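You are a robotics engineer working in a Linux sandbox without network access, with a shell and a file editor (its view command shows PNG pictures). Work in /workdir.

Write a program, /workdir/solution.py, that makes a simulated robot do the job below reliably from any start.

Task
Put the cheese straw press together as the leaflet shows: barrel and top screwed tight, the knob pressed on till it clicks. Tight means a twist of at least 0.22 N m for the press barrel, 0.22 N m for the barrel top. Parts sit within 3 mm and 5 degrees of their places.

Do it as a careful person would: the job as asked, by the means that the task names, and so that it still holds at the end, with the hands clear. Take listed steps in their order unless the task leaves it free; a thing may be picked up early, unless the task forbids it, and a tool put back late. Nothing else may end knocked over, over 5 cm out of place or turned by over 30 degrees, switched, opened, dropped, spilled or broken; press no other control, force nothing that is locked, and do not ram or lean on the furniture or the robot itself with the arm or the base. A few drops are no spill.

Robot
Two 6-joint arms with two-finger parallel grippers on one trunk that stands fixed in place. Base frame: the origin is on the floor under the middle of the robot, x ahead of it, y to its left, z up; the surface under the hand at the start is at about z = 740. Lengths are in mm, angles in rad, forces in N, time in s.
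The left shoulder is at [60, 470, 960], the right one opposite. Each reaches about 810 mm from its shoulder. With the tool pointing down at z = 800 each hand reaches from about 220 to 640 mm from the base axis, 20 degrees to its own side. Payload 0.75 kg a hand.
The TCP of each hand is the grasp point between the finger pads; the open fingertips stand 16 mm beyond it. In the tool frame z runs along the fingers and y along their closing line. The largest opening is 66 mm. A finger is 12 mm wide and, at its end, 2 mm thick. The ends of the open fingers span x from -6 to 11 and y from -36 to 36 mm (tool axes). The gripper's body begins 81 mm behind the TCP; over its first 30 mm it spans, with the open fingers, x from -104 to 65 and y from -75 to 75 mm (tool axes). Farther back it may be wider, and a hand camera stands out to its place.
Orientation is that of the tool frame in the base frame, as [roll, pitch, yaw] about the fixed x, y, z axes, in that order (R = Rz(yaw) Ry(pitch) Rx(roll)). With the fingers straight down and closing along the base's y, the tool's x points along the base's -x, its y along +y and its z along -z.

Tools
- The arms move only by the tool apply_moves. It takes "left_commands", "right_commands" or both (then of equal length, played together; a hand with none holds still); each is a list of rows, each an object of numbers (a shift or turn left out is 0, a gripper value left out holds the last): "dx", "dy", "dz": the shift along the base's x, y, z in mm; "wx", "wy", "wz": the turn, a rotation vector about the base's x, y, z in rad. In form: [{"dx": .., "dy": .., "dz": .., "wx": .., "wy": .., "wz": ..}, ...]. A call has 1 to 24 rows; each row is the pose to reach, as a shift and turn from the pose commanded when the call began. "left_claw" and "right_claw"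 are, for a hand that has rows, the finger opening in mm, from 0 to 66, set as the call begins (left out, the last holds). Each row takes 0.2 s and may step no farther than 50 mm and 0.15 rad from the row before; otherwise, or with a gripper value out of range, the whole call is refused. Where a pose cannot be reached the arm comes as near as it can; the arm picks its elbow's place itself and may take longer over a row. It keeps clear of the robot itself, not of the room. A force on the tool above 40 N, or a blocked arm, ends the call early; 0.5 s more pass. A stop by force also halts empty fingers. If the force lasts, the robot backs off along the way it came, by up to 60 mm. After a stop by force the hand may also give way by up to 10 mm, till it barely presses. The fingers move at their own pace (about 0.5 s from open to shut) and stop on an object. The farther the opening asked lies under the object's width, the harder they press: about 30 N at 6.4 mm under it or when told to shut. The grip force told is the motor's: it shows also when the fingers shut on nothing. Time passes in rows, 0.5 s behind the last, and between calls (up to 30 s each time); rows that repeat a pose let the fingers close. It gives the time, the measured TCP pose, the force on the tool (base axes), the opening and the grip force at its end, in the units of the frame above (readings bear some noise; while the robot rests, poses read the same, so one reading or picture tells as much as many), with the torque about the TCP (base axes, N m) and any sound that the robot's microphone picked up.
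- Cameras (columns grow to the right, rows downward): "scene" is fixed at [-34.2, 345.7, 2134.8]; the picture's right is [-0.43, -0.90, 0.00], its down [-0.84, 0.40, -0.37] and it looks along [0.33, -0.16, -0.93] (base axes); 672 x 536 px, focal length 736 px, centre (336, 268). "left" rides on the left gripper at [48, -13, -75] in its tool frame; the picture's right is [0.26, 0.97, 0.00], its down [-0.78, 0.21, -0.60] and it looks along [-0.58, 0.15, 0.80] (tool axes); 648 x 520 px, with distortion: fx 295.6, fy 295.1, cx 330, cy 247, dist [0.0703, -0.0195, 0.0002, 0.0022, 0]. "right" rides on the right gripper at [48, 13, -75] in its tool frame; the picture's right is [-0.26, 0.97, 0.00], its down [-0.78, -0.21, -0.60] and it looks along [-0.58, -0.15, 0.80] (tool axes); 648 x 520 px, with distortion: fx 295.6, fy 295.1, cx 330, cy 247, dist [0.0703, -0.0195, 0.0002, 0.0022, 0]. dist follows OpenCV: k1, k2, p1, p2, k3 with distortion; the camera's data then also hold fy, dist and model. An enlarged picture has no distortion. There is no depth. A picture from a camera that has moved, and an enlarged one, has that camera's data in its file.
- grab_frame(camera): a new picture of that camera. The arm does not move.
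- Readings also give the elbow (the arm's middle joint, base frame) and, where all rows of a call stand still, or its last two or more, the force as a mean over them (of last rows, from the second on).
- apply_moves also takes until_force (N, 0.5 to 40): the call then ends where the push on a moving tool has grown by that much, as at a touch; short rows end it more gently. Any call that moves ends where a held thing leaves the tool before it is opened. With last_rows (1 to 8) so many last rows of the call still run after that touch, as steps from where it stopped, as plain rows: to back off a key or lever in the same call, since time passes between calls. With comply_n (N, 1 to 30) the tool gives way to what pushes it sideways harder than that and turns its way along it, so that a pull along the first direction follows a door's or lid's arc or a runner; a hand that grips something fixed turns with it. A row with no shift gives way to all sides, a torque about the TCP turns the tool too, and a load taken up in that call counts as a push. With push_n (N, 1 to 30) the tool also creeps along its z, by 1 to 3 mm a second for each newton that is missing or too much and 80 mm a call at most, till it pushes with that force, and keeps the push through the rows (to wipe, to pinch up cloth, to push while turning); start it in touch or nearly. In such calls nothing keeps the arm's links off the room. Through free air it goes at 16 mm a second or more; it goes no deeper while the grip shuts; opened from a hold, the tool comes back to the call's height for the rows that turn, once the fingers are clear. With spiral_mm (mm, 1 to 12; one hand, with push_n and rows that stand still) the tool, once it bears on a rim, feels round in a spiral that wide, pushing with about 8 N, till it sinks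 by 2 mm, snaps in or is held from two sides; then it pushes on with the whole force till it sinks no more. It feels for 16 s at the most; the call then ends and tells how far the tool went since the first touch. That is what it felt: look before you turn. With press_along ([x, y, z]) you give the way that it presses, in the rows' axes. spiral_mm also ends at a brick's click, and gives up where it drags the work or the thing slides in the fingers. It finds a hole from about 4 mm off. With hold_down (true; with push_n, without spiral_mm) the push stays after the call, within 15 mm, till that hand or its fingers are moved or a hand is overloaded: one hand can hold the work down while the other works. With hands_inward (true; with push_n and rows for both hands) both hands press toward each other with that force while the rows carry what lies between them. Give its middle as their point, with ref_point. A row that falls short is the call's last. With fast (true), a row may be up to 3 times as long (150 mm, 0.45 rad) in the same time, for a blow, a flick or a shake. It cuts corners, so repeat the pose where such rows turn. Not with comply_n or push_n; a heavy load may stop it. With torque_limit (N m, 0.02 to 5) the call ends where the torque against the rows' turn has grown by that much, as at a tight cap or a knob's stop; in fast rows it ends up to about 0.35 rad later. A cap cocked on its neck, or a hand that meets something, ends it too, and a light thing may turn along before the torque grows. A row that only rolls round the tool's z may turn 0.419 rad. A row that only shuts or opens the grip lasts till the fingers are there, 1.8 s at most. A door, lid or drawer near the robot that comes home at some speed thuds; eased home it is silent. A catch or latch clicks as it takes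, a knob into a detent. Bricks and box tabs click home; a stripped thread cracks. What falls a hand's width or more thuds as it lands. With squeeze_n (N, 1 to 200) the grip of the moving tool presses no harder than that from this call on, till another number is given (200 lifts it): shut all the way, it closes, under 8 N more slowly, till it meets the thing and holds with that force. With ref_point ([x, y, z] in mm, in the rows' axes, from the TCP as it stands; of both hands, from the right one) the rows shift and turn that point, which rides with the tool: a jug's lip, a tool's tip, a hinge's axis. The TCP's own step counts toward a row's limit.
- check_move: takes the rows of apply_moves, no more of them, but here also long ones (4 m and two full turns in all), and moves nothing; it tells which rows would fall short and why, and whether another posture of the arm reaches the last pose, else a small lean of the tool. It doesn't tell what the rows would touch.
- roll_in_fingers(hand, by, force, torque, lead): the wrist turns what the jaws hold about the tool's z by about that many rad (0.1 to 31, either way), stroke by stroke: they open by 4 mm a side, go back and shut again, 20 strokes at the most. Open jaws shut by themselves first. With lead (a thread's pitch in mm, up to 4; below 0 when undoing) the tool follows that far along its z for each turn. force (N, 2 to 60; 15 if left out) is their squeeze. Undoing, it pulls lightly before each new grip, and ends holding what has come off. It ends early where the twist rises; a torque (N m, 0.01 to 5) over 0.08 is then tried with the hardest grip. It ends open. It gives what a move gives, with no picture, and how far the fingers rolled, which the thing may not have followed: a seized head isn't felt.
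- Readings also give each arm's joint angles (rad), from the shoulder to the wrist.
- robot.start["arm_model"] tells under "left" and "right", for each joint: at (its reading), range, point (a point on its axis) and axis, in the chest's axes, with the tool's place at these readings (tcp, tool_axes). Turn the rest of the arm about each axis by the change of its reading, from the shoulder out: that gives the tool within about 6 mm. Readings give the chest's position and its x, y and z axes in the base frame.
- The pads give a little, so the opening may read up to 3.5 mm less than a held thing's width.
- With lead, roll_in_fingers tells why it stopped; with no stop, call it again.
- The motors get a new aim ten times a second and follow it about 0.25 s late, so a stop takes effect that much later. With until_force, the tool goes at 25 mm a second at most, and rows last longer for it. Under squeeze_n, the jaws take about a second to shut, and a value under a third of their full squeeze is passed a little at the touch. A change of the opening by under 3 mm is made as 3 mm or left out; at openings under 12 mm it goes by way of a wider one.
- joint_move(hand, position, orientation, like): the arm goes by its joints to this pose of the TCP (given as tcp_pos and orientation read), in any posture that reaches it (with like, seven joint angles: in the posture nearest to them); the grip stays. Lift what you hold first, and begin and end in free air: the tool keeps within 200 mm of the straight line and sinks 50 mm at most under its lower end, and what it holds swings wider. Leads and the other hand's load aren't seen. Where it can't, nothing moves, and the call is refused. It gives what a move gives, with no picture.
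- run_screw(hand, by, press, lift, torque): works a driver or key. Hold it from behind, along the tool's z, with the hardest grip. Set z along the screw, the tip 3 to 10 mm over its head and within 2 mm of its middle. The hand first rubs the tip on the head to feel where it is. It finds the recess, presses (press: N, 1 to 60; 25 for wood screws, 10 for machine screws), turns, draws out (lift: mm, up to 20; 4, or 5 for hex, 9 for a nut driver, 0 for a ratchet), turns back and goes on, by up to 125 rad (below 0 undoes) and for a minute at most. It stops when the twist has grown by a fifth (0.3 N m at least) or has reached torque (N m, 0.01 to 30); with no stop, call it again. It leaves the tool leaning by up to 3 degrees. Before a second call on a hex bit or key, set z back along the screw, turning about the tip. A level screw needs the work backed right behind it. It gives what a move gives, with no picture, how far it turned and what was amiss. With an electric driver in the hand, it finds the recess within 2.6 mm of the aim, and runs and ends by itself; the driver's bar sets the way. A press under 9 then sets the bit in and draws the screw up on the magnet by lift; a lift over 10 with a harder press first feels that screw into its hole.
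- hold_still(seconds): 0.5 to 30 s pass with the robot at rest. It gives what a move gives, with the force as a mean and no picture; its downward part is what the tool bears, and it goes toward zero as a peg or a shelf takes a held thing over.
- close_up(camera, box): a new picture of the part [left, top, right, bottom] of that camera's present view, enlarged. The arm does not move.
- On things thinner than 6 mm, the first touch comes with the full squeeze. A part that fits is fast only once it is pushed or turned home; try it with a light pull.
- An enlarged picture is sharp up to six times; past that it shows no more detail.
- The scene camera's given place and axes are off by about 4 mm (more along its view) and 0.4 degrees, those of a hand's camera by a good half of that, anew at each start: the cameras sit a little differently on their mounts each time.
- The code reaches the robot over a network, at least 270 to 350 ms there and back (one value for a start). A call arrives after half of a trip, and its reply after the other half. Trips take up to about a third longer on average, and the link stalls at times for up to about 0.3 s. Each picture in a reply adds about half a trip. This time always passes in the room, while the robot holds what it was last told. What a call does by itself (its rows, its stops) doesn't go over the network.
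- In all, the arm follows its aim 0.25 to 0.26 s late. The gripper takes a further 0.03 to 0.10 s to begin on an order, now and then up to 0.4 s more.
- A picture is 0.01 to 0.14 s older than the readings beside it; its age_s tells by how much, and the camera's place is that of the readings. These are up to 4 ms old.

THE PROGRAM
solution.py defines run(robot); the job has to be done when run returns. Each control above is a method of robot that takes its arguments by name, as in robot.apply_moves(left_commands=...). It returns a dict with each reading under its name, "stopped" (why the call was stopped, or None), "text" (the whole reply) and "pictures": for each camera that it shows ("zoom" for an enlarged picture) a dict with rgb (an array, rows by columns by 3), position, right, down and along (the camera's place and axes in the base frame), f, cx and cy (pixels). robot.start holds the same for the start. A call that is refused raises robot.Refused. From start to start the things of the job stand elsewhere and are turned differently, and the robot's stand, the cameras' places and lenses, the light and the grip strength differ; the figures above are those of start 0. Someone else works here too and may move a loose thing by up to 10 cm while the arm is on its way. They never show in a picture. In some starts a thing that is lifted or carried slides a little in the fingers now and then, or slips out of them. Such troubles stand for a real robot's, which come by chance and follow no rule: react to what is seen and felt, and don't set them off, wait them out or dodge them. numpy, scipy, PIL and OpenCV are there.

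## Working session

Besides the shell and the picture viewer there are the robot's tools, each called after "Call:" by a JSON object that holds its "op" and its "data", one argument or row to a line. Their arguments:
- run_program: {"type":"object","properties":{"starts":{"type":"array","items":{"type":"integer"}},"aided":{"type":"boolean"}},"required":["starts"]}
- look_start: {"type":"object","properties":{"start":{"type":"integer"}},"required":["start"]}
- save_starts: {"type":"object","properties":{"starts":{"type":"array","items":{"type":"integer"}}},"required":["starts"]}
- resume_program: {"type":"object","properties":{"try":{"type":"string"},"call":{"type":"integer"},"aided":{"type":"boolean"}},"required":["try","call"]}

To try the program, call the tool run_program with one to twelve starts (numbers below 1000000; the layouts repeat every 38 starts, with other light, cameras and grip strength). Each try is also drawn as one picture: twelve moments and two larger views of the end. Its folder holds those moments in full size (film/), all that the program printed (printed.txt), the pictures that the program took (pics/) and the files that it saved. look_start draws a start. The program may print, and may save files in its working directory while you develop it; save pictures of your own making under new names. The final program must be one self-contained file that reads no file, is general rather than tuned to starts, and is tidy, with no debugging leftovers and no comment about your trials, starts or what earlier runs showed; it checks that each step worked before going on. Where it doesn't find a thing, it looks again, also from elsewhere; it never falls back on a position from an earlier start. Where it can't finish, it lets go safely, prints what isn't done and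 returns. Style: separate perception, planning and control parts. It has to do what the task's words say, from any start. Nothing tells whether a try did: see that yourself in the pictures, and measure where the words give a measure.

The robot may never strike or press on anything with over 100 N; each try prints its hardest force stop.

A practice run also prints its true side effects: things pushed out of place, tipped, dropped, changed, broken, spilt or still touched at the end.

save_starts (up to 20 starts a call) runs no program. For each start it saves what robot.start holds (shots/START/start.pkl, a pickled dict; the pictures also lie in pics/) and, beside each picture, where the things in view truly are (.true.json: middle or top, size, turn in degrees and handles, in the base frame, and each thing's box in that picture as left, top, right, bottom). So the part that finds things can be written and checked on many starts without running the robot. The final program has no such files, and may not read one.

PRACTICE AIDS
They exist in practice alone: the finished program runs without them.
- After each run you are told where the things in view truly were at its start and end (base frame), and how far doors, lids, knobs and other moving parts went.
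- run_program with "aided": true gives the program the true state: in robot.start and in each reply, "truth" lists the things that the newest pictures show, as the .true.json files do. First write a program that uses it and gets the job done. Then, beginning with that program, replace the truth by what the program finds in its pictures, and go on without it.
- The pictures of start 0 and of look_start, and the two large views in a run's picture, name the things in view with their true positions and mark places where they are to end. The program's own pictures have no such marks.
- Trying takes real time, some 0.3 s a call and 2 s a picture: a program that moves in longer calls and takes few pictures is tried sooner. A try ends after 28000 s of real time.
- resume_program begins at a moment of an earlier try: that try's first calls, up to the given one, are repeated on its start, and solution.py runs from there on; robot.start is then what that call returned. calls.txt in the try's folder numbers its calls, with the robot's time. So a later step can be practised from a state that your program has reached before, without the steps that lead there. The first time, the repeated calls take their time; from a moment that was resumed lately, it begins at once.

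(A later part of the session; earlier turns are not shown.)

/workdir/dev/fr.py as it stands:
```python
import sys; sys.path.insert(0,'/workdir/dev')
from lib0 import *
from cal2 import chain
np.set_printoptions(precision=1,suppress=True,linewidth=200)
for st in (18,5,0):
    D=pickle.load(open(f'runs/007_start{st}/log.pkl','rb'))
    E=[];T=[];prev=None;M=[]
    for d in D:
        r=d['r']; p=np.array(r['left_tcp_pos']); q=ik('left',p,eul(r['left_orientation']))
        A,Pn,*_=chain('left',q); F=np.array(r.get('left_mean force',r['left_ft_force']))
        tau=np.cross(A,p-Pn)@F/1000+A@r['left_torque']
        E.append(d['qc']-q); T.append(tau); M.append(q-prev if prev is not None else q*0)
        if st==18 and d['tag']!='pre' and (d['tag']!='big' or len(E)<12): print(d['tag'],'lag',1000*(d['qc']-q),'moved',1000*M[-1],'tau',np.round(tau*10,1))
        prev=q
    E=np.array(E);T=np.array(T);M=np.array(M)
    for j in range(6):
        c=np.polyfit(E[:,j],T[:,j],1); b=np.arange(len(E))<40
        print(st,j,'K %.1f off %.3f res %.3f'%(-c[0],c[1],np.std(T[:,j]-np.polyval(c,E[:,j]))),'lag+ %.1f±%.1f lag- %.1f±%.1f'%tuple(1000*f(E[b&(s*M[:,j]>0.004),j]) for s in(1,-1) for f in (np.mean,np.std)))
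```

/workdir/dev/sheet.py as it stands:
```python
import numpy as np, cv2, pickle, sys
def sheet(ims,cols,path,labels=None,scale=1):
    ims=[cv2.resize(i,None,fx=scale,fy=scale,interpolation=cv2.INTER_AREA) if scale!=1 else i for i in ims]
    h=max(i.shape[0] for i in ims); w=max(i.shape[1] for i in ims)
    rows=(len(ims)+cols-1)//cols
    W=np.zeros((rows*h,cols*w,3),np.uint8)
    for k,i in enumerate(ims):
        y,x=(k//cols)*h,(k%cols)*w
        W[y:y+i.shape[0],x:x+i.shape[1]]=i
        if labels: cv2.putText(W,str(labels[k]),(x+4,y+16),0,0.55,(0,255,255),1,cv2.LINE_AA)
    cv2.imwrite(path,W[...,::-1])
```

```bash
cd /workdir; python3 dev/fr.py
```

```text
big lag [ 12.3 -18.1  -6.5 -21.5  -4.5  20.5] moved [ 0.  0.  0. -0.  0. -0.] tau [-0.9 11.8 10.1  0.5  0.4  0.1]
big lag [ 10.1  10.6   9.  -16.   -5.4   7.1] moved [  0.4  -1.1  14.7  49.6   1.1 -41.2] tau [ -0.3  -7.3 -10.4  -0.4  -4.3  -0.1]
big lag [ 12.5 -23.   16.  -21.9  -7.8  19.4] moved [ 12.6  -8.2   4.1 -39.6   5.3  20. ] tau [ -0.3  -2.  -17.7  -0.4 -12.6  -0. ]
big lag [  4.8   1.6  -4.1 -16.5 -14.6  21.1] moved [-25.7  -1.3 -21.9  -8.5  -4.8   4.7] tau [-0.5  6.4 15.3  0.5  8.7  0.2]
big lag [ 12.4  -1.3  14.5 -15.4 -12.8  19.6] moved [11.3  0.6 39.5 50.2 -0.9  1.6] tau [-2.  -5.4 -9.3 -1.2 -4.6  0.1]
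big lag [ 13.1  -0.6   1.2 -23.6 -18.7  13.5] moved [  3.7  -0.4 -38.5  -7.3  -3.7 -14.3] tau [-0.7  6.2 16.1  0.1  8.7  0.2]
big lag [  9.1  10.2  14.3 -25.3 -16.3  19.3] moved [ -8.1  19.3  34.9 -20.1   0.3  -5.1] tau [ 0.5 -7.2 -9.3  1.5 -2.3  0.7]
big lag [ 10.6 -22.1  -2.3 -14.2 -14.2  20.2] moved [  5.   -0.8 -16.   20.8 -22.7  17.1] tau [-0.8 11.6 10.6 -1.   2.7 -0.1]
big lag [  6.7   4.8  14.5 -20.1 -12.5  13.9] moved [-26.8   2.8   6.9 -33.1  37.2 -27.5] tau [ 0.3 -4.  -4.2  0.4 -2.3  0.2]
big lag [ 12.5 -24.6   1.6 -15.9 -21.1  15. ] moved [  9.4 -11.5  -7.3  29.2 -30.1  -1.5] tau [-0.6 10.3  9.8 -0.7  3.1 -0.1]
big lag [  9.9 -19.7  -3.6 -18.6 -11.2  15.9] moved [  6.7  -2.  -16.4 -10.2  -5.8  36.3] tau [-2.  11.6 11.5 -0.7  3.5 -0.2]
ramp lag [ 10.8   6.8   0.9 -16.8  -9.4  17.5] moved [-0.4  4.8 -2.1  2.1 -0.   6.5] tau [ 0.6  3.9 15.2 -0.6  8.1 -0.5]
ramp lag [ 12.2   9.8   3.7 -16.6  -6.8  20.1] moved [1.6 0.  0.3 2.8 0.4 0.5] tau [-1.4 -4.2 -1.9 -1.2  1.2 -0.4]
ramp lag [ 10.2  10.3   5.7 -16.9  -4.2  18.5] moved [5.1 2.5 1.  3.3 0.5 4.5] tau [-0.4 -5.1 -2.3  0.  -0.4 -0. ]
ramp lag [ 11.    8.1   9.3 -15.6  -9.3  19.4] moved [ 2.2  5.3 -0.6  1.7  8.   2.2] tau [-1.9 -1.8  0.7 -1.   0.3 -0.1]
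ramp lag [ 12.7   8.3  11.4 -19.  -10.1  20.7] moved [1.3 2.8 0.9 6.4 3.8 1.7] tau [-0.4 -5.  -4.   0.2 -0.8 -0.3]
ramp lag [  9.3   7.7  11.7 -13.8  -9.6  16.8] moved [ 6.4  3.6  2.7 -2.2  2.5  6.9] tau [-2.4 -5.1 -4.  -1.2 -1.3 -0.2]
ramp lag [ 10.    9.4  12.4 -18.2  -9.6  17.5] moved [2.3 1.3 2.3 7.4 3.  2.3] tau [-0.3 -6.8 -7.8  0.4 -2.7 -0.1]
ramp lag [  9.5  12.4  10.9 -14.6  -7.   17. ] moved [ 3.5  0.1  4.5 -0.6  0.4  3.5] tau [-1.9 -5.4 -6.8 -0.9 -2.8 -0.2]
ramp lag [  9.3  12.7   8.9 -12.3  -5.6  10.3] moved [3.2 2.7 5.  0.7 1.5 9.6] tau [-1.7 -7.2 -8.5 -0.5 -2.8 -0. ]
ramp lag [ 9.2 14.   8.6 -9.4 -4.6 10.4] moved [3.1 1.7 3.4 0.2 2.1 2.9] tau [-1.  -6.5 -8.8 -0.6 -3.5 -0.3]
ramp lag [ 10.5   8.5   7.9 -14.3 -12.2  12.8] moved [ 1.6  8.5  3.7  7.8 10.6  0.6] tau [-1.2 -3.6 -1.4 -0.9 -0.4 -0.2]
ramp lag [  8.8  11.    6.3 -11.8  -9.2  11.4] moved [4.7 0.5 4.6 0.6 0.  4.4] tau [-2.5 -5.6 -9.1 -1.1 -2.3 -0.3]
ramp lag [  9.5  11.1   5.3 -13.6 -10.2   9.9] moved [2.2 2.9 4.  4.7 3.9 4.5] tau [-1.1 -4.7 -1.6 -0.5 -0.2 -0.2]
ramp lag [  9.3  13.6   3.5 -16.8  -6.9  11. ] moved [ 3.2  0.5  4.8  6.2 -0.3  1.8] tau [-1.1 -4.8 -4.5 -0.4 -0.8  0.2]
ramp lag [  5.9   8.4   1.2 -18.8 -13.3   7.1] moved [ 0.4  2.2 -0.7 -1.   3.4  0.9] tau [ 1.8  1.8 13.8  0.7  7.2  0.2]
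ramp lag [  3.3   4.7   0.1 -14.7 -16.2   5. ] moved [-0.4  0.7 -1.8 -7.  -0.  -0.9] tau [ 1.9  3.4 11.1  0.9  6.8 -0. ]
ramp lag [  5.5   1.6  -2.2 -17.4 -12.8   5.2] moved [-5.2  0.1 -0.7 -0.4 -6.5 -3.3] tau [ 1.1  4.5  9.7  0.1  5.8 -0. ]
ramp lag [  5.8  -1.9  -2.1 -19.5 -14.3   6.2] moved [-3.3  0.5 -3.1 -0.8 -1.4 -4. ] tau [ 2.5  7.  12.7  1.4  6.4  0.1]
ramp lag [  6.2  -4.3  -1.3 -22.1 -15.   14.4] moved [ -3.4  -0.6  -3.9  -0.4  -2.3 -11.1] tau [ 1.7  7.7 14.   0.7  6.4  0.2]
ramp lag [  4.7  -6.8  -2.6 -14.2 -18.1  12.8] moved [ -1.5  -0.5  -1.7 -10.9   0.1  -1.4] tau [ 1.2  7.8 13.2  0.8  6.4  0.2]
ramp lag [  8.1  -9.6   0.9 -19.1 -18.1  16.7] moved [-6.3 -0.2 -6.5  1.9 -3.  -6.9] tau [ 1.1  6.3  8.7 -0.2  4.2 -0.3]
ramp lag [  6.  -13.    0.9 -21.1 -20.5  16.1] moved [-0.9  0.4 -3.  -1.1 -0.6 -2.4] tau [-0.1  7.4 10.7 -0.   4.4  0.2]
ramp lag [  4.4 -15.5  -0.3 -18.4 -17.5  11.5] moved [-1.5 -0.5 -1.8 -5.7 -6.   1.6] tau [ 0.9  8.7 10.   0.7  3.5  0.1]
ramp lag [  4.4 -18.1  -2.2 -17.9 -15.1  10.2] moved [-3.  -0.4 -1.  -3.4 -5.4 -1.7] tau [0.9 9.4 8.1 0.8 1.7 0.3]
ramp lag [  6.1 -19.4  -0.1 -18.9 -17.3   9.8] moved [-4.6 -1.7 -5.1 -2.1 -0.8 -2.6] tau [ 2.  10.7 11.1  1.1  2.9  0.1]
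ramp lag [  4.6 -20.9   2.4 -15.9 -15.9   6.8] moved [-1.5 -1.5 -5.6 -5.9 -4.4  0. ] tau [0.9 8.  5.1 0.9 0.7 0.1]
ramp lag [  4.9 -21.4   1.6 -17.3 -19.1   6.3] moved [-3.3 -2.5 -2.2 -1.7  0.2 -2.5] tau [1.7 9.4 6.7 1.5 0.9 0.3]
ramp lag [  8.3 -18.8  -0.2 -21.3 -11.6   9.6] moved [ -6.4  -5.6  -1.2   1.1 -10.5  -6.4] tau [ 1.9  6.8  2.   0.9 -0.7 -0.1]
ramp lag [ 10.  -15.8   4.5 -18.  -10.3  11.1] moved [ 1.4 -0.  -1.7 -0.3  1.7  1.5] tau [-0.6  6.5  2.4 -0.3 -2.  -0.4]
ramp lag [ 10.4 -11.5   6.9 -14.5  -7.9  11.4] moved [ 2.5 -1.4  0.7 -0.5  0.6  2.7] tau [-1.1  1.4 -6.3 -0.5 -4.7 -0.1]
ramp lag [  9.5  -8.4   9.4 -11.7  -6.6  12.6] moved [ 4.  -0.   0.5  0.2  1.7  1.8] tau [-1.2 -0.7 -7.1 -0.5 -5.2  0.1]
ramp lag [  9.   -4.9  11.7 -10.9  -9.   12.1] moved [ 3.4 -0.5  0.7  2.2  5.5  3.5] tau [-0.6 -1.7 -5.3 -0.8 -3.6 -0.4]
ramp lag [  8.7  -2.1  11.2 -14.   -5.6  13.3] moved [ 3.4  0.2  3.6  6.2 -0.4  1.8] tau [ -0.3  -4.3 -12.1  -0.   -6.9   0.1]
ramp lag [ 11.2   0.1  12.6 -15.1  -6.2  16.5] moved [ 0.5  0.7  1.6  4.1  3.6 -0.2] tau [-1.4 -3.7 -8.9 -1.1 -5.4 -0.2]
ramp lag [  9.7   4.1  11.8 -15.3  -5.1  14.3] moved [ 4.6 -0.9  3.8  3.2  1.8  5.2] tau [ -2.1  -7.3 -12.5  -0.3  -6.   -0.1]
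ramp lag [  8.7   7.   13.7 -12.1  -9.   14.3] moved [ 4.   0.   1.1 -0.2  6.9  3.1] tau [-1.5 -4.7 -3.7 -0.9 -1.7 -0.5]
ramp lag [ 11.5   9.8  12.7 -17.5  -6.6  17.4] moved [ 0.2  0.2  3.9  8.4  0.5 -0.1] tau [ -0.7  -8.1 -10.2  -0.1  -4.   -0.2]
ramp lag [ 10.7  10.4  14.6 -13.5  -6.9  16.3] moved [ 3.8  2.4  1.1 -1.   3.4  4.1] tau [-1.6 -6.9 -8.2 -0.8 -3.2 -0.4]
ramp lag [ 10.   14.2   5.9 -10.5  -2.1  17.9] moved [ 3.7 -0.8 11.8  0.1 -1.8  1.3] tau [-1.9 -6.9 -9.8 -0.9 -3.5  0. ]
ramp lag [ 11.1  11.6   7.9 -12.9  -6.5  12.1] moved [1.9 5.6 0.9 5.3 7.5 8.9] tau [-0.  -5.2 -4.4  0.4 -1.6 -0. ]
ramp lag [ 7.6 12.4  9.8 -9.6 -8.1  8.4] moved [ 6.5  2.1  1.2 -0.3  4.6  6.6] tau [-0.9 -5.4 -4.9 -0.7 -1.7 -0.5]
ramp lag [ 10.8  13.2   8.9 -15.8  -6.7  13.1] moved [-0.2  2.2  3.9  9.2  1.6 -1.6] tau [ 0.3 -7.5 -9.1 -0.1 -3.  -0.4]
hold lag [ 10.   12.7   7.1 -15.1  -7.1  11. ] moved [ 0.8  0.6  1.8 -0.7  0.5  2. ] tau [-1.3 -6.9 -7.3 -0.2 -2.7  0.1]
hold lag [  9.6  12.8   4.6 -14.8  -6.8  11.6] moved [ 0.4 -0.1  2.5 -0.3 -0.3 -0.6] tau [-1.5 -4.7 -3.2 -0.3 -0.5  0.2]
hold lag [  9.2  12.6   3.2 -14.7  -6.3  12.3] moved [ 0.4  0.2  1.4 -0.1 -0.6 -0.6] tau [-0.5 -3.4 -1.  -0.4  0.7 -0.5]
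hold lag [  8.4  11.    3.9 -14.2  -7.4  11.3] moved [ 0.8  1.5 -0.7 -0.5  1.1  1. ] tau [-0.6 -2.3  0.5 -0.   1.1  0.2]
hold lag [  9.    9.9   4.1 -15.9  -8.7  11.4] moved [-0.6  1.2 -0.2  1.7  1.3 -0.2] tau [-0.4 -2.   0.9 -0.6  1.1 -0.4]
hold lag [  8.3   9.9   3.5 -15.4 -10.   10.4] moved [ 0.8 -0.   0.6 -0.5  1.4  1. ] tau [ 0.  -2.1  0.8 -0.   1.5 -0.2]
dither lag [  9.9  -6.4   5.4 -17.9 -13.8  14.4] moved [-4.4 -1.8 -9.1 -5.3 -2.9 -4. ] tau [ 0.7  3.1  4.8  0.   1.6 -0.1]
dither lag [  8.9  -8.2   4.7 -20.6 -10.3  16.8] moved [  1.9  -0.5  -7.1   6.7  -8.5 -11. ] tau [-0.8  1.7 -0.2 -0.5 -1.4 -0.3]
dither lag [  7.6  -9.    4.3 -15.9 -10.7  13.4] moved [ 4.2 -7.6 16.4 -5.5 -2.2 -5.1] tau [ 1.1  3.6  1.   0.6 -1.8 -0.1]
dither lag [  8.9  -8.8   6.8 -17.  -11.5  13.9] moved [-5.3  0.   4.3 -2.2 -2.7  4.4] tau [-1.4 -0.2 -6.4 -0.5 -3.9  0. ]
dither lag [  8.1  -9.2   5.7 -20.5 -11.   17.9] moved [ -4.4 -12.1  -9.6   2.6  -7.1  -3.8] tau [2.2 3.  3.5 1.4 0.3 0.2]
dither lag [  7.7   0.9   6.7 -15.4 -11.9  13.5] moved [  5.3  10.4 -13.4  -0.1  10.4   7.1] tau [ 0.9 -6.8 -9.5  0.6 -2.1 -0.1]
dither lag [  8.4  -6.9   2.  -19.1  -8.2  14.2] moved [  1.3 -13.2  13.2   8.2  -7.4 -12.7] tau [-0.6  1.2 -2.3 -0.5 -1.8 -0. ]
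dither lag [  8.7  -3.5   2.4 -18.1  -9.9  13.8] moved [ 3.4 -0.  -6.2 -4.3 -8.3 -1.4] tau [ 2.7 -0.1 -3.1  1.  -0.9 -0.1]
dither lag [  7.5  -9.9   7.6 -16.2 -14.8  13.3] moved [ -1.4 -13.  -10.9  -7.8   6.3   2.4] tau [-0.7  2.5  2.6 -0.3  0.5  0.1]
dither lag [  7.6   3.9   1.5 -16.3 -12.2  13.7] moved [-4.3  7.5 -8.9  5.6  9.8 -2.5] tau [ 0.5  3.8 12.3 -0.1  6.4  0.1]
18 0 K 29.4 off 0.250 res 0.107 lag+ 11.4±1.8 lag- 6.7±1.7
18 1 K 31.4 off -0.009 res 0.466 lag+ 10.3±1.4 lag- -21.3±2.5
18 2 K 142.4 off 0.784 res 0.457 lag+ 13.4±2.0 lag- -2.2±2.8
18 3 K 9.2 off -0.161 res 0.062 lag+ -16.5±1.3 lag- -20.4±2.9
18 4 K 26.8 off -0.323 res 0.522 lag+ -9.2±3.3 lag- -15.4±2.6
18 5 K 0.6 off 0.004 res 0.024 lag+ 17.9±2.9 lag- 12.9±3.5
5 0 K 17.6 off 0.161 res 0.132 lag+ 13.5±1.9 lag- 8.8±1.6
5 1 K 28.7 off -0.072 res 0.383 lag+ 9.4±3.1 lag- -21.5±2.4
5 2 K 128.4 off 0.419 res 0.514 lag+ 8.4±3.2 lag- -2.2±2.1
5 3 K 9.8 off -0.222 res 0.067 lag+ -20.1±2.8 lag- -24.0±2.3
5 4 K 26.8 off -0.397 res 0.434 lag+ -10.0±2.9 lag- -15.5±3.4
5 5 K 1.2 off 0.020 res 0.026 lag+ 20.8±3.4 lag- 18.7±2.3
0 0 K 25.8 off 0.130 res 0.134 lag+ 8.9±1.4 lag- 2.4±1.9
0 1 K 26.7 off 0.061 res 0.351 lag+ 12.5±1.1 lag- -18.5±1.9
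0 2 K 129.1 off 0.182 res 0.480 lag+ 7.2±3.4 lag- -3.1±2.5
0 3 K 7.1 off -0.099 res 0.079 lag+ -11.6±2.8 lag- -16.2±2.9
0 4 K 37.3 off -0.267 res 0.403 lag+ -2.7±2.6 lag- -7.9±2.6
0 5 K 1.4 off 0.014 res 0.023 lag+ 13.6±4.4 lag- 8.4±2.8
```

```bash
mkdir -p /workdir/src; cd /workdir
cat > src/00_geometry.py <<'EOF'
"""Assemble the cheese straw press with two arms.

The file has four parts: geometry and models, perception, planning and control, followed by the
job itself.  Lengths are in mm, angles in rad, and poses are 4 x 4 matrices in the base frame.
"""
import itertools
import math

import cv2
import numpy as np
from scipy.optimize import least_squares
from scipy.spatial import ConvexHull

cv2.setNumThreads(1)

HANDS = ("left", "right")
UP = np.array([0.0, 0.0, 1.0])
TABLE_Z = 740.0


class Trouble(Exception):
    """A step did not work out; the message says what was seen or felt."""


# ======================================================================================
# Geometry
# ======================================================================================

def norm(v):
    return math.sqrt(float(np.dot(v, v)))


def unit(v):
    v = np.asarray(v, float)
    return v / max(norm(v), 1e-12)


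def angle_between(a, b):
    return math.acos(min(1.0, max(-1.0, float(unit(a) @ unit(b)))))


def heading(azimuth):
    return np.array([math.cos(azimuth), math.sin(azimuth), 0.0])


def rotation(vector):
    return cv2.Rodrigues(np.asarray(vector, float))[0]


def rotation_vector(matrix):
    skew = 0.5 * np.array([matrix[2, 1] - matrix[1, 2], matrix[0, 2] - matrix[2, 0],
                           matrix[1, 0] - matrix[0, 1]])
    sine, cosine = norm(skew), 0.5 * (np.trace(matrix[:3, :3]) - 1.0)
    if sine < 1e-4 and cosine < 0:
        return cv2.Rodrigues(np.ascontiguousarray(matrix[:3, :3]))[0].ravel()
    return skew * (math.atan2(sine, cosine) / sine if sine > 1e-9 else 1.0)


def rot_y(angle):
    c, s = math.cos(angle), math.sin(angle)
    return np.array([[c, 0.0, s], [0.0, 1.0, 0.0], [-s, 0.0, c]])


def rot_z(angle):
    c, s = math.cos(angle), math.sin(angle)
    return np.array([[c, -s, 0.0], [s, c, 0.0], [0.0, 0.0, 1.0]])


def turn_onto(a, b):
    """The smallest rotation that takes direction a to direction b."""
    axis = np.cross(a, b)
    if norm(axis) < 1e-9:
        axis = np.cross(a, [1.0, 0.0, 0.0] if abs(a[0]) < 0.9 else [0.0, 1.0, 0.0])
    return rotation(unit(axis) * angle_between(a, b))


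def pose(position=(0.0, 0.0, 0.0), axes=None):
    result = np.eye(4)
    result[:3, 3] = position
    if axes is not None:
        result[:3, :3] = axes
    return result


def inverse(frame):
    return pose(-frame[:3, :3].T @ frame[:3, 3], frame[:3, :3].T)


def transform(frame, points):
    return np.asarray(points, float) @ frame[:3, :3].T + frame[:3, 3]


def shifted(frame, shift):
    return pose(frame[:3, 3] + shift, frame[:3, :3])


def nudge(step):
    """The pose given by three shifts and a rotation vector."""
    return pose(step[:3], rotation(step[3:6]))


def difference(a, b):
    """Shift and rotation vector, in base axes, that lead from pose a to pose b."""
    return np.concatenate([b[:3, 3] - a[:3, 3], rotation_vector(b[:3, :3] @ a[:3, :3].T)])


def blend(a, b, share):
    step = difference(a, b) * share
    return pose(a[:3, 3] + step[:3], rotation(step[3:]) @ a[:3, :3])


def from_rpy(rpy):
    return rot_z(rpy[2]) @ rot_y(rpy[1]) @ rotation([rpy[0], 0.0, 0.0])


def to_rpy(axes):
    return [math.atan2(axes[2, 1], axes[2, 2]), math.asin(min(1.0, max(-1.0, -axes[2, 0]))),
            math.atan2(axes[1, 0], axes[0, 0])]


def orthonormal(axes):
    left, _, right = np.linalg.svd(np.asarray(axes, float))
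    return left @ right


def tool_axes(azimuth, tilt=0.0, roll=0.0):
    """Fingers leaning from straight down towards the azimuth; at roll 0 the camera trails."""
    return rot_z(azimuth) @ rot_y(math.pi - tilt) @ rot_z(roll)


EOF
cat > src/10_kinematics.py <<'EOF'
# ======================================================================================
# Models: the arms
# ======================================================================================

class Kinematics:
    """One arm, and the errors that lie between its motors' readings and its true joints."""

    UPPER_ARM = np.array([60.0, 0.0, 300.0])
    FOREARM = 300.0
    HAND = 199.8
    REAL_JOINTS = [0, 1, 3, 4, 5, 6]

    def __init__(self, start, hand):
        model = start["arm_model"][hand]
        chest = np.round(start["chest position"], 0)
        self.shoulder = chest + model["point"][1]
        self.sense = float(np.sign(model["axis"][0][2]))
        self.low, self.high = np.array(model["range"])[self.REAL_JOINTS].T
        tool = pose(chest + model["tcp"], orthonormal(np.array(model["tool_axes"]).T))
        self.read_mount = inverse(tool) @ picture_pose(start["pictures"][hand])
        self.set_errors(np.zeros(14))

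    def set_errors(self, errors):
        """Six joint offsets, the sag of shoulder and elbow, and the camera's place on its mount."""
        self.offset, self.sag = errors[:6], errors[6:8]
        self.mount = self.read_mount @ nudge(errors[8:14])

    def error_at(self, q):
        fore = math.sin(q[1] + q[2])
        upper = math.sin(q[1] + 0.2)
        return self.offset + [0.0, self.sag[0] * (upper + 0.6 * fore - 1.2),
                              self.sag[1] * (fore - 0.9), 0.0, 0.0, 0.0]

    def true_joints(self, read):
        return read + self.error_at(read)

    def read_joints(self, true):
        return true - self.error_at(true - self.offset)

    def chain(self, q):
        """The six joint axes, the elbow, the wrist and the tool's pose."""
        waist = rot_z(self.sense * q[0])
        upper = waist @ rot_y(q[1])
        fore = upper @ rot_y(q[2])
        rolled = fore @ rot_z(self.sense * q[3])
        tool = rolled @ rot_y(q[4]) @ rot_z(self.sense * q[5])
        elbow = self.shoulder + upper @ self.UPPER_ARM
        wrist = elbow + fore[:, 2] * self.FOREARM
        axes = np.array([self.sense * UP, waist[:, 1], waist[:, 1], self.sense * fore[:, 2],
                         rolled[:, 1], self.sense * tool[:, 2]])
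        return axes, elbow, wrist, pose(wrist + tool[:, 2] * self.HAND, tool)

    def forward(self, q):
        return self.chain(q)[3]

    def jacobian(self, q, point=None):
        axes, elbow, wrist, tool = self.chain(q)
        point = tool[:3, 3] if point is None else point
        pivots = np.array([self.shoulder, self.shoulder, elbow, wrist, wrist, wrist])
        return np.vstack([np.cross(axes, point - pivots).T, axes.T])

    def solve(self, tool, near=None):
        """Joints for a pose with the elbow up, whatever their ranges; None if it is too far."""
        reach = tool[:3, 3] - tool[:3, 2] * self.HAND - self.shoulder
        upper, span = norm(self.UPPER_ARM), norm(reach)
        if not 20.0 < span < upper + self.FOREARM - 0.01:
            return None
        crank = math.atan2(self.UPPER_ARM[0], self.UPPER_ARM[2])
        waist = math.atan2(reach[1], reach[0])
        lift = (math.atan2(math.hypot(reach[0], reach[1]), reach[2]) - crank
                - math.acos((upper ** 2 + span ** 2 - self.FOREARM ** 2) / (2 * upper * span)))
        bend = math.pi + crank - math.acos(
            (upper ** 2 + self.FOREARM ** 2 - span ** 2) / (2 * upper * self.FOREARM))
        m = (rot_z(waist) @ rot_y(lift + bend)).T @ tool[:3, :3]
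        side = -1.0 if near is not None and near[4] < 0 else 1.0
        q = np.array([self.sense * waist, lift, bend,
                      self.sense * math.atan2(side * m[1, 2], side * m[0, 2]),
                      side * math.acos(min(1.0, max(-1.0, m[2, 2]))),
                      self.sense * math.atan2(side * m[2, 1], -side * m[2, 0])])
        if near is not None:
            q[[3, 5]] += 2 * math.pi * np.round((near[[3, 5]] - q[[3, 5]]) / (2 * math.pi))
        return q

    def room(self, true):
        """How far each joint is from the nearer end of its range."""
        read = self.read_joints(true)
        return np.minimum(read - self.low, self.high - read)


def picture_pose(picture):
    axes = np.stack([picture["right"], picture["down"], picture["along"]], axis=1)
    return pose(picture["position"], orthonormal(axes))


EOF
cat > dev/chk.py <<'EOF'
import sys,pickle,glob
for f in sorted(glob.glob('/workdir/src/*.py'))[:2]: exec(open(f).read())
np.set_printoptions(precision=3,suppress=True,linewidth=200)
for s in range(0,20,3):
    st=pickle.load(open(f'/workdir/shots/{s}/start.pkl','rb'))
    for h in HANDS:
        K=Kinematics(st,h); m=st['arm_model'][h]; q=np.array(m['at'])[K.REAL_JOINTS]
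        T=K.forward(q)
        print(s,h,K.read_mount[:3,3],rotation_vector(K.read_mount),T[:3,3]-m['tcp']-[0,0,960],T[:3,3]-st[h+'_tcp_pos'],(K.solve(T)-q).max(), st['pictures'][h]['f'], st['pictures'][h]['cx'],st['pictures']['scene']['rgb'].shape, 'dist' in st['pictures']['scene'])
EOF
python3 dev/chk.py
```

```text
0 left [ 46.893 -12.107 -74.253] [-0.543 -0.417  1.264] [ 0.38  -0.154 -0.124] [ 0.38  -0.154 -0.124] 6.661338147750939e-16 295.6 330.0 (536, 672, 3) False
0 right [ 48.565  11.692 -75.067] [-0.447 -0.581  1.758] [ 0.202  0.257 -0.29 ] [ 0.002  0.257 -0.29 ] 4.440892098500626e-16 295.6 330.0 (536, 672, 3) False
3 left [ 48.234 -12.    -74.174] [-0.542 -0.418  1.263] [ 0.275 -0.37  -0.124] [ 0.075 -0.37  -0.124] 2.220446049250313e-16 295.6 330.0 (536, 672, 3) False
3 right [ 46.595  12.353 -74.96 ] [-0.447 -0.583  1.758] [ 0.197  0.306 -0.318] [ 0.097  0.506 -0.218] 8.881784197001252e-16 295.6 330.0 (536, 672, 3) False
6 left [ 47.83  -13.616 -74.288] [-0.543 -0.417  1.264] [ 0.295 -0.198 -0.08 ] [ 0.195 -0.298  0.12 ] 4.440892098500626e-16 295.6 330.0 (536, 672, 3) False
6 right [ 47.918  13.968 -75.388] [-0.447 -0.581  1.759] [ 0.075  0.309 -0.398] [ 0.175  0.209 -0.298] 3.4416913763379853e-15 295.6 330.0 (536, 672, 3) False
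9 left [ 48.017 -12.548 -73.916] [-0.543 -0.418  1.263] [ 0.14  -0.326 -0.175] [ 0.04  -0.526 -0.075] 0.0 295.6 330.0 (536, 672, 3) False
9 right [ 48.13   11.828 -75.008] [-0.447 -0.582  1.758] [ 0.179  0.343 -0.245] [ 0.279  0.243 -0.345] 4.440892098500626e-16 295.6 330.0 (536, 672, 3) False
12 left [ 47.372 -13.142 -74.503] [-0.543 -0.419  1.265] [ 0.319 -0.306 -0.055] [ 0.719 -0.406  0.045] 4.440892098500626e-16 295.6 330.0 (536, 672, 3) False
12 right [ 48.376  13.26  -75.066] [-0.448 -0.583  1.76 ] [ 0.148  0.291 -0.212] [ 0.048  0.091 -0.312] 5.551115123125783e-16 295.6 330.0 (536, 672, 3) False
15 left [ 48.222 -11.924 -74.375] [-0.543 -0.418  1.266] [ 0.15  -0.298 -0.127] [ 0.05  -0.198 -0.127] 1.3877787807814457e-16 295.6 330.0 (536, 672, 3) False
15 right [ 46.526  12.169 -75.204] [-0.447 -0.582  1.761] [ 0.163  0.395 -0.092] [ 0.163  0.295 -0.092] 4.440892098500626e-16 295.6 330.0 (536, 672, 3) False
18 left [ 48.442 -12.928 -74.542] [-0.544 -0.418  1.266] [ 0.319 -0.209 -0.147] [ 0.419 -0.109 -0.047] 6.661338147750939e-16 295.6 330.0 (536, 672, 3) False
18 right [ 46.871  13.695 -75.101] [-0.448 -0.582  1.761] [ 0.239  0.364 -0.254] [ 0.239  0.464 -0.354] 4.440892098500626e-16 295.6 330.0 (536, 672, 3) False
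```

```bash
cd /workdir; sed -i 's/np.array(\[60.0, 0.0, 300.0\])/np.array([59.55, 0.0, 300.0])/' src/10_kinematics.py; python3 dev/chk.py | cut -c1-130 | head -4; python3 - <<'EOF'
import sys; sys.path.insert(0,'dev')
from sheet import *
ims=[]
for h,box in (('left',(190,120,280,210)),('right',(200,170,290,260))):
  for s in range(1,9):
    st=pickle.load(open(f'shots/{s}/start.pkl','rb')); im=st['pictures'][h]['rgb'][box[1]:box[3],box[0]:box[2]]
    im=cv2.resize(im,None,fx=2,fy=2,interpolation=cv2.INTER_NEAREST); im[90]=255; im[:,90]=255
    ims.append(im)
sheet(ims,8,'pics/c.png')
EOF
```

```text
0 left [ 46.893 -12.107 -74.253] [-0.543 -0.417  1.264] [-0.03   0.005 -0.028] [-0.03   0.005 -0.028] 2.7755575615628914e-17 295.6
0 right [ 48.565  11.692 -75.067] [-0.447 -0.581  1.758] [-0.03  -0.066 -0.078] [-0.23  -0.066 -0.078] 4.440892098500626e-16 295.6
3 left [ 48.234 -12.    -74.174] [-0.542 -0.418  1.263] [-0.072 -0.084 -0.094] [-0.272 -0.084 -0.094] 8.881784197001252e-16 295.6 
3 right [ 46.595  12.353 -74.96 ] [-0.447 -0.583  1.758] [-0.041 -0.02  -0.118] [-0.141  0.18  -0.018] 8.881784197001252e-16 295.6
```

View /workdir/pics/c.png

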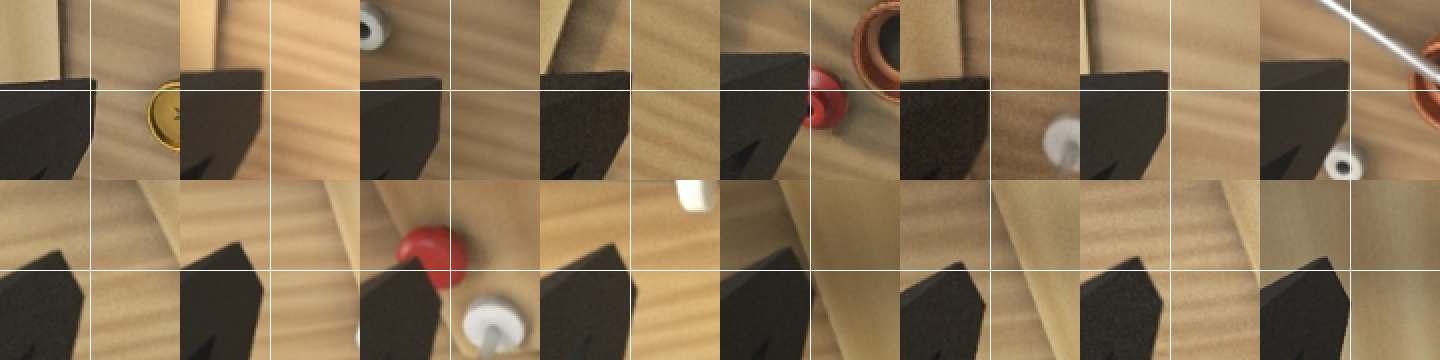

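```bash
cd /workdir; cat > src/30_views.py <<'EOF'
# ======================================================================================
# Perception: pictures
# ======================================================================================

class View:
    """An undistorted picture and the best known pose of the camera that took it."""

    def __init__(self, picture, camera, joints=None):
        self.rgb = np.asarray(picture["rgb"], np.uint8)
        self.size = np.array(self.rgb.shape[1::-1])
        self.focal = float(picture["f"])
        self.centre = np.array([picture["cx"], picture["cy"]]) - 0.5
        self.camera = camera
        self.joints = joints
        self.read_frame = picture_pose(picture)
        self.frame = self.read_frame
        self.tool = None
        self.screens = []
        self._shades = {}

    @property
    def eye(self):
        return self.frame[:3, 3]

    def project(self, points, frame=None):
        frame = self.frame if frame is None else frame
        local = (np.asarray(points, float) - frame[:3, 3]) @ frame[:3, :3]
        depth = np.maximum(local[..., 2:], 1e-3)
        return local[..., :2] / depth * self.focal + self.centre

    def rays(self, pixels, frame=None):
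        frame = self.frame if frame is None else frame
        flat = (np.asarray(pixels, float) - self.centre) / self.focal
        return flat @ frame[:3, :2].T + frame[:3, 2]

    def on_plane(self, pixels, origin, normal, frame=None):
        frame = self.frame if frame is None else frame
        rays = self.rays(pixels, frame)
        return frame[:3, 3] + rays * ((origin - frame[:3, 3]) @ normal / (rays @ normal))[..., None]

    def inside(self, pixels, border=0.0):
        return np.all((pixels >= border) & (pixels <= self.size - 1 - border), axis=-1)

    def scale_at(self, point):
        """Pixels per mm."""
        return self.focal / max(float((point - self.eye) @ self.frame[:3, 2]), 1.0)

    def shades(self, level=0):
        """The picture on a scale where a step counts alike in light and shade, halved level times."""
        if level not in self._shades:
            if level == 0:
                self._shades[0] = np.log(self.rgb.astype(np.float32) + 25.0)
            else:
                self._shades[level] = cv2.pyrDown(self.shades(level - 1))
        return self._shades[level]


def sample(image, pixels, border=cv2.BORDER_REPLICATE):
    """The image's values at a two-dimensional array of pixel positions."""
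    grid = np.ascontiguousarray(np.clip(pixels, -3e4, 3e4), np.float32)
    return cv2.remap(image, grid, None, cv2.INTER_LINEAR, borderMode=border)


def place_view(view, kin):
    """Correct a hand camera's read pose by the arm's known errors."""
    correction = kin.forward(kin.true_joints(view.joints)) @ inverse(kin.forward(view.joints))
    view.tool = correction @ view.read_frame @ inverse(kin.read_mount)
    view.frame = view.tool @ kin.mount


EOF
cat > src/35_calibration.py <<'EOF'
# ======================================================================================
# Perception: calibrating the arms and cameras on the leaflet's print
# ======================================================================================

LEAFLET_WIDTH, LEAFLET_LENGTH, LEAFLET_DEPTH = 420.0, 305.0, 195.0
LEAFLET_LEAN = 0.515
ARM_SPREAD = np.array([0.04] * 6 + [0.01] * 2 + [2.0] * 3 + [0.005] * 3)
SCENE_SPREAD = np.array([4.0, 4.0, 8.0, 0.007, 0.007, 0.007])
VIEW_SPREAD = np.array([0.25] * 3 + [0.0009] * 3)


def leaflet_frame(x, y, yaw=0.0, lean=LEAFLET_LEAN):
    """Origin in the middle of the foot; x to the reader's right, y up the page, z to the reader."""
    back = heading(yaw)
    right, up = np.cross(back, UP), back * math.sin(lean) + UP * math.cos(lean)
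    return pose([x, y, TABLE_Z], np.stack([right, up, np.cross(right, up)], axis=1))


def page_grid(sheet, left, right, bottom, top, step=1.0):
    u, v = np.meshgrid(np.arange(left, right, step), np.arange(top, bottom, -step))
    return transform(sheet, np.stack([u, v, np.zeros_like(u)], axis=-1))


def page_picture(view, grid):
    """The grey picture as it falls on the page, with its light evened out."""
    gray = cv2.cvtColor(view.rgb, cv2.COLOR_RGB2GRAY)
    gray = sample(gray, view.project(grid)).astype(np.float32)
    paper = cv2.GaussianBlur(cv2.dilate(gray, np.ones((15, 15), np.uint8)), (0, 0), 9)
    return np.clip(230.0 * gray / np.maximum(paper, 60.0), 0, 255).astype(np.uint8)


def guess_leaflet(view):
    """Where a page that faces the robot holds the most print in the scene picture."""
    best = (-1.0, None)
    for x in np.arange(560.0, 800.0, 30.0):
        grid = page_grid(leaflet_frame(x, 200.0), -750, 750, 0, LEAFLET_LENGTH, 2.0)
        page = page_picture(view, grid).astype(np.float32)
        ink = (np.abs(page - cv2.GaussianBlur(page, (0, 0), 2)) > 12) & view.inside(view.project(grid))
        energy = np.convolve(ink.sum(axis=0), np.ones(int(LEAFLET_WIDTH / 2)), "same")
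        if energy.max() > best[0]:
            best = (energy.max(), leaflet_frame(x, grid[0, int(energy.argmax()), 1]))
    return best[1]


def match_print(reference, views, sheet):
    """Corners of the print in the reference view, and where each other view shows them."""
    grid = page_grid(sheet, -330, 330, -70, LEAFLET_LENGTH + 70)
    sift, matcher = cv2.SIFT_create(1200), cv2.BFMatcher()
    master = page_picture(reference, grid)
    master_keys, master_marks = sift.detectAndCompute(master, None)
    corners = cv2.goodFeaturesToTrack(master, 260, 0.02, 11, blockSize=7).reshape(-1, 2)

    def to_pixels(view, spots):
        return view.project(sample(grid.astype(np.float32), spots[None])[0])

    matches = []
    for view in views:
        page = page_picture(view, grid)
        keys, marks = sift.detectAndCompute(page, None)
        if marks is None or len(keys) < 20:
            continue
        pairs = [a for a, b in matcher.knnMatch(master_marks, marks, 2) if a.distance < 0.8 * b.distance]
        if len(pairs) < 15:
            continue
        warp, agree = cv2.findHomography(np.float32([master_keys[p.queryIdx].pt for p in pairs]),
                                         np.float32([keys[p.trainIdx].pt for p in pairs]), cv2.RANSAC, 3.0)
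        if warp is None or agree.sum() < 15:
            continue
        aligned = cv2.warpPerspective(page, warp, page.shape[::-1], flags=cv2.INTER_LINEAR | cv2.WARP_INVERSE_MAP)
        moved, found, misfit = cv2.calcOpticalFlowPyrLK(
            cv2.GaussianBlur(master, (0, 0), 1.3), cv2.GaussianBlur(aligned, (0, 0), 1.0), corners, None,
            winSize=(19, 19), maxLevel=1)
        spots = cv2.perspectiveTransform(moved[None], warp)[0]
        pixels = to_pixels(view, spots)
        good = np.flatnonzero((found.ravel() > 0) & (misfit.ravel() < 16) & view.inside(pixels, 8)
                              & (np.linalg.norm(moved - corners, axis=1) < 6))
        if len(good) < 30:
            continue
        agree = cv2.findHomography(corners[good], moved[good], cv2.RANSAC, 1.0)[1].ravel() > 0
        if agree.sum() >= 25:
            matches.append((view, to_pixels(reference, corners[good[agree]]), pixels[good[agree]]))
    return matches


def calibrate(reference, matches, kins, sheet):
    """Set the arms' errors so that all views agree on a flat page.

    Returns the scene camera's correction, the page's frame and the misfit that is left (pixels).
    """
    spread = np.concatenate([ARM_SPREAD, ARM_SPREAD, SCENE_SPREAD, [80.0, 0.3, 0.05]]
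                            + [VIEW_SPREAD] * len(matches))
    errors_of = {"left": slice(0, 14), "right": slice(14, 28)}
    shared = 37

    def unpack(scaled):
        values = scaled * spread
        for hand in HANDS:
            kins[hand].set_errors(values[errors_of[hand]])
        page = leaflet_frame(sheet[0, 3] + values[34], sheet[1, 3], values[35], LEAFLET_LEAN + values[36])
        return nudge(values[28:34]), page, values[shared:].reshape(-1, 6)

    def misfits(scaled):
        scene_error, page, slack = unpack(scaled)
        result = []
        for (view, seen_first, seen), own in zip(matches, slack):
            place_view(view, kins[view.camera])
            spots = reference.on_plane(seen_first, page[:3, 3], page[:3, 2], reference.read_frame @ scene_error)
            result.append((view.project(spots, view.frame @ nudge(own)) - seen).ravel())
        return np.concatenate(result)

    starts = np.cumsum([0] + [2 * len(m[2]) for m in matches])
    scaled = np.zeros(len(spread))
    for noise in (20.0, 5.0, 1.0, 0.4, 0.3, 0.3):
        misfit = misfits(scaled)
        jacobian = np.zeros((len(misfit), len(scaled)))
        for k in range(shared + 6):
            columns = [k] if k < shared else list(range(k, len(scaled), 6))
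            probe = scaled.copy()
            probe[columns] += 1e-3
            change = (misfits(probe) - misfit) / 1e-3
            if k < shared:
                jacobian[:, k] = change
            else:
                for index, column in enumerate(columns):
                    jacobian[starts[index]:starts[index + 1], column] = change[starts[index]:starts[index + 1]]
        weight = 1.0 / (noise ** 2 + misfit ** 2 / 4.0)
        scaled -= np.linalg.solve(jacobian.T @ (jacobian * weight[:, None]) + np.eye(len(scaled)),
                                  jacobian.T @ (weight * misfit) + scaled)
    misfit = float(np.median(np.abs(misfits(scaled))))
    scene_error, page, slack = unpack(scaled)
    return scene_error, page, misfit, slack


def centre_leaflet(sheet, views):
    """Slide the page's frame sideways onto the pale band that the leaflet makes above the table."""
    grid = page_grid(sheet, -450, 450, 10, 110, 2.0)
    votes, counts = np.zeros(grid.shape[1]), np.full(grid.shape[1], 1e-6)
    for view in views:
        pixels = view.project(grid)
        colour = sample(view.rgb, pixels).astype(np.float32) + 10.0
        seen = view.inside(pixels) & (colour.max(axis=2) > 80)
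        if seen[:, 180:270].mean() < 0.3:
            continue
        blueness = np.log(colour[..., 2] / colour[..., 0])
        paper = np.percentile(blueness[:, 180:270][seen[:, 180:270]], 60)
        votes += (seen & (blueness > paper - 0.2)).sum(axis=0)
        counts += seen.sum(axis=0)
    score = np.convolve(votes / counts, np.ones(int(LEAFLET_WIDTH / 2)), "same")
    return shifted(sheet, sheet[:3, 0] * (2.0 * int(score.argmax()) - 450.0))


EOF
cat > dev/load.py <<'EOF'
import sys,pickle,glob,time
sys.path.insert(0,'/workdir/dev')
for _f in sorted(glob.glob('/workdir/src/*.py')): exec(compile(open(_f).read(),_f,'exec'))
from sheet import sheet as mksheet
np.set_printoptions(precision=2,suppress=True,linewidth=200)
def undist(pic):
    if 'dist' not in pic: return pic
    K=np.array([[pic['f'],0,pic['cx']-.5],[0,pic['fy'],pic['cy']-.5],[0,0,1]]); N=K.copy(); N[1,1]=N[0,0]
    p=dict(pic); p['rgb']=cv2.undistort(pic['rgb'],K,pic['dist'],None,N); return p
def oldview(l):
    h=l['cam']
    return View(undist(l['pic']),h,None if h=='scene' else np.array(l['read'][h][h+'_joint angles'])[Kinematics.REAL_JOINTS])
def startof(s): return pickle.load(open(f'/workdir/shots/{s}/start.pkl','rb'))
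EOF
cat > dev/cal3.py <<'EOF'
from load import *
out={}
for st in (18,5,0):
    L=pickle.load(open(f'/workdir/runs/005_start{st}/log.pkl','rb')); S=startof(st)
    V=[oldview(l) for l in L]; kins={h:Kinematics(S,h) for h in HANDS}
    t=time.time(); sh=guess_leaflet(V[0]); print(st,sh[:3,3],time.time()-t)
    t=time.time(); M=match_print(V[1],V[2:],sh); print(len(M),[len(m[2]) for m in M],time.time()-t)
    t=time.time(); se,page,mis,slack=calibrate(V[1],M,kins,sh); print('misfit',mis,'slack',slack.std(0)*[1,1,1,57,57,57],time.time()-t)
    for v in V[:2]: v.frame=v.read_frame@se
    page=centre_leaflet(page,[m[0] for m in M]+V[:1])
    print('scene',se[:3,3],np.degrees(rotation_vector(se)),'page',page[:3,3],np.degrees(np.arctan2(page[1,0],page[0,0])),np.degrees(np.arccos(page[2,1])),[ (t['centre'],t['yaw']) for l in L if l['truth'] for t in l['truth'] if t['name']=='leaflet'][0])
    full={}
    for h in HANDS:
        k=kins[h]; e=inverse(k.read_mount)@k.mount; full[h]=np.r_[k.offset,k.sag,e[:3,3],rotation_vector(e)]
        print(h,np.degrees(k.offset),np.degrees(k.sag),e[:3,3],np.degrees(rotation_vector(e)),k.mount[:3,3])
    out[st]=dict(full,scene=se,page=page)
    rng=np.random.default_rng(0)
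    for rep in range(3):
        sub=[m for h in HANDS for m in [[m for m in M if m[0].camera==h][i] for i in rng.choice(25,8,replace=False)]]
        k2={h:Kinematics(S,h) for h in HANDS}; t=time.time(); calibrate(V[1],sub,k2,sh)
        for h in HANDS:
            q=kins[h].solve(pose([430,150 if h=='left' else -150,780],tool_axes(0)))
            print('   ',h,difference(kins[h].forward(kins[h].true_joints(q)),k2[h].forward(k2[h].true_joints(q)))*[1,1,1,57,57,57],k2[h].mount[:3,3]-kins[h].mount[:3,3],round(time.time()-t,1))
pickle.dump(out,open('/workdir/dev/cal3.pkl','wb'))
EOF
cd dev; OMP_NUM_THREADS=1 python3 cal3.py
```

```text
18 [680. 206. 740.] 0.19080615043640137
42 [29, 28, 29, 31, 28, 34, 46, 28, 50, 32, 29, 30, 28, 39, 35, 29, 27, 47, 29, 32, 26, 29, 28, 32, 25, 28, 35, 29, 25, 25, 27, 29, 29, 33, 25, 26, 41, 25, 27, 33, 30, 25] 10.149901628494263
misfit 0.2698421625325693 slack [0.14 0.15 0.19 0.04 0.04 0.07] 1.8298976421356201
scene [ 0.74  2.88 -1.07] [-0.04  0.22 -0.14] page [675.51 144.29 740.  ] -84.48379611337106 29.719152392562087 ([770.0, 162.0, 873.0], -84.0)
left [-0.47 -0.12 -0.56  2.46 -1.23  2.7 ] [-0.01 -0.57] [-0.39 -0.22 -1.62] [ 0.11 -0.21 -0.17] [ 49.45 -13.6  -75.71]
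right [-0.03 -0.2   0.02 -1.7   0.61  3.33] [ 0.03 -0.19] [ 0.28 -1.29 -1.97] [0.1  0.1  0.12] [ 48.94  14.53 -75.92]Traceback (most recent call last):
  File "/workdir/dev/cal3.py", line 19, in <module>
    sub=[m for h in HANDS for m in [[m for m in M if m[0].camera==h][i] for i in rng.choice(25,8,replace=False)]]
                                    ~~~~~~~~~~~~~~~~~~~~~~~~~~~~~~~~^^^
IndexError: list index out of range
```

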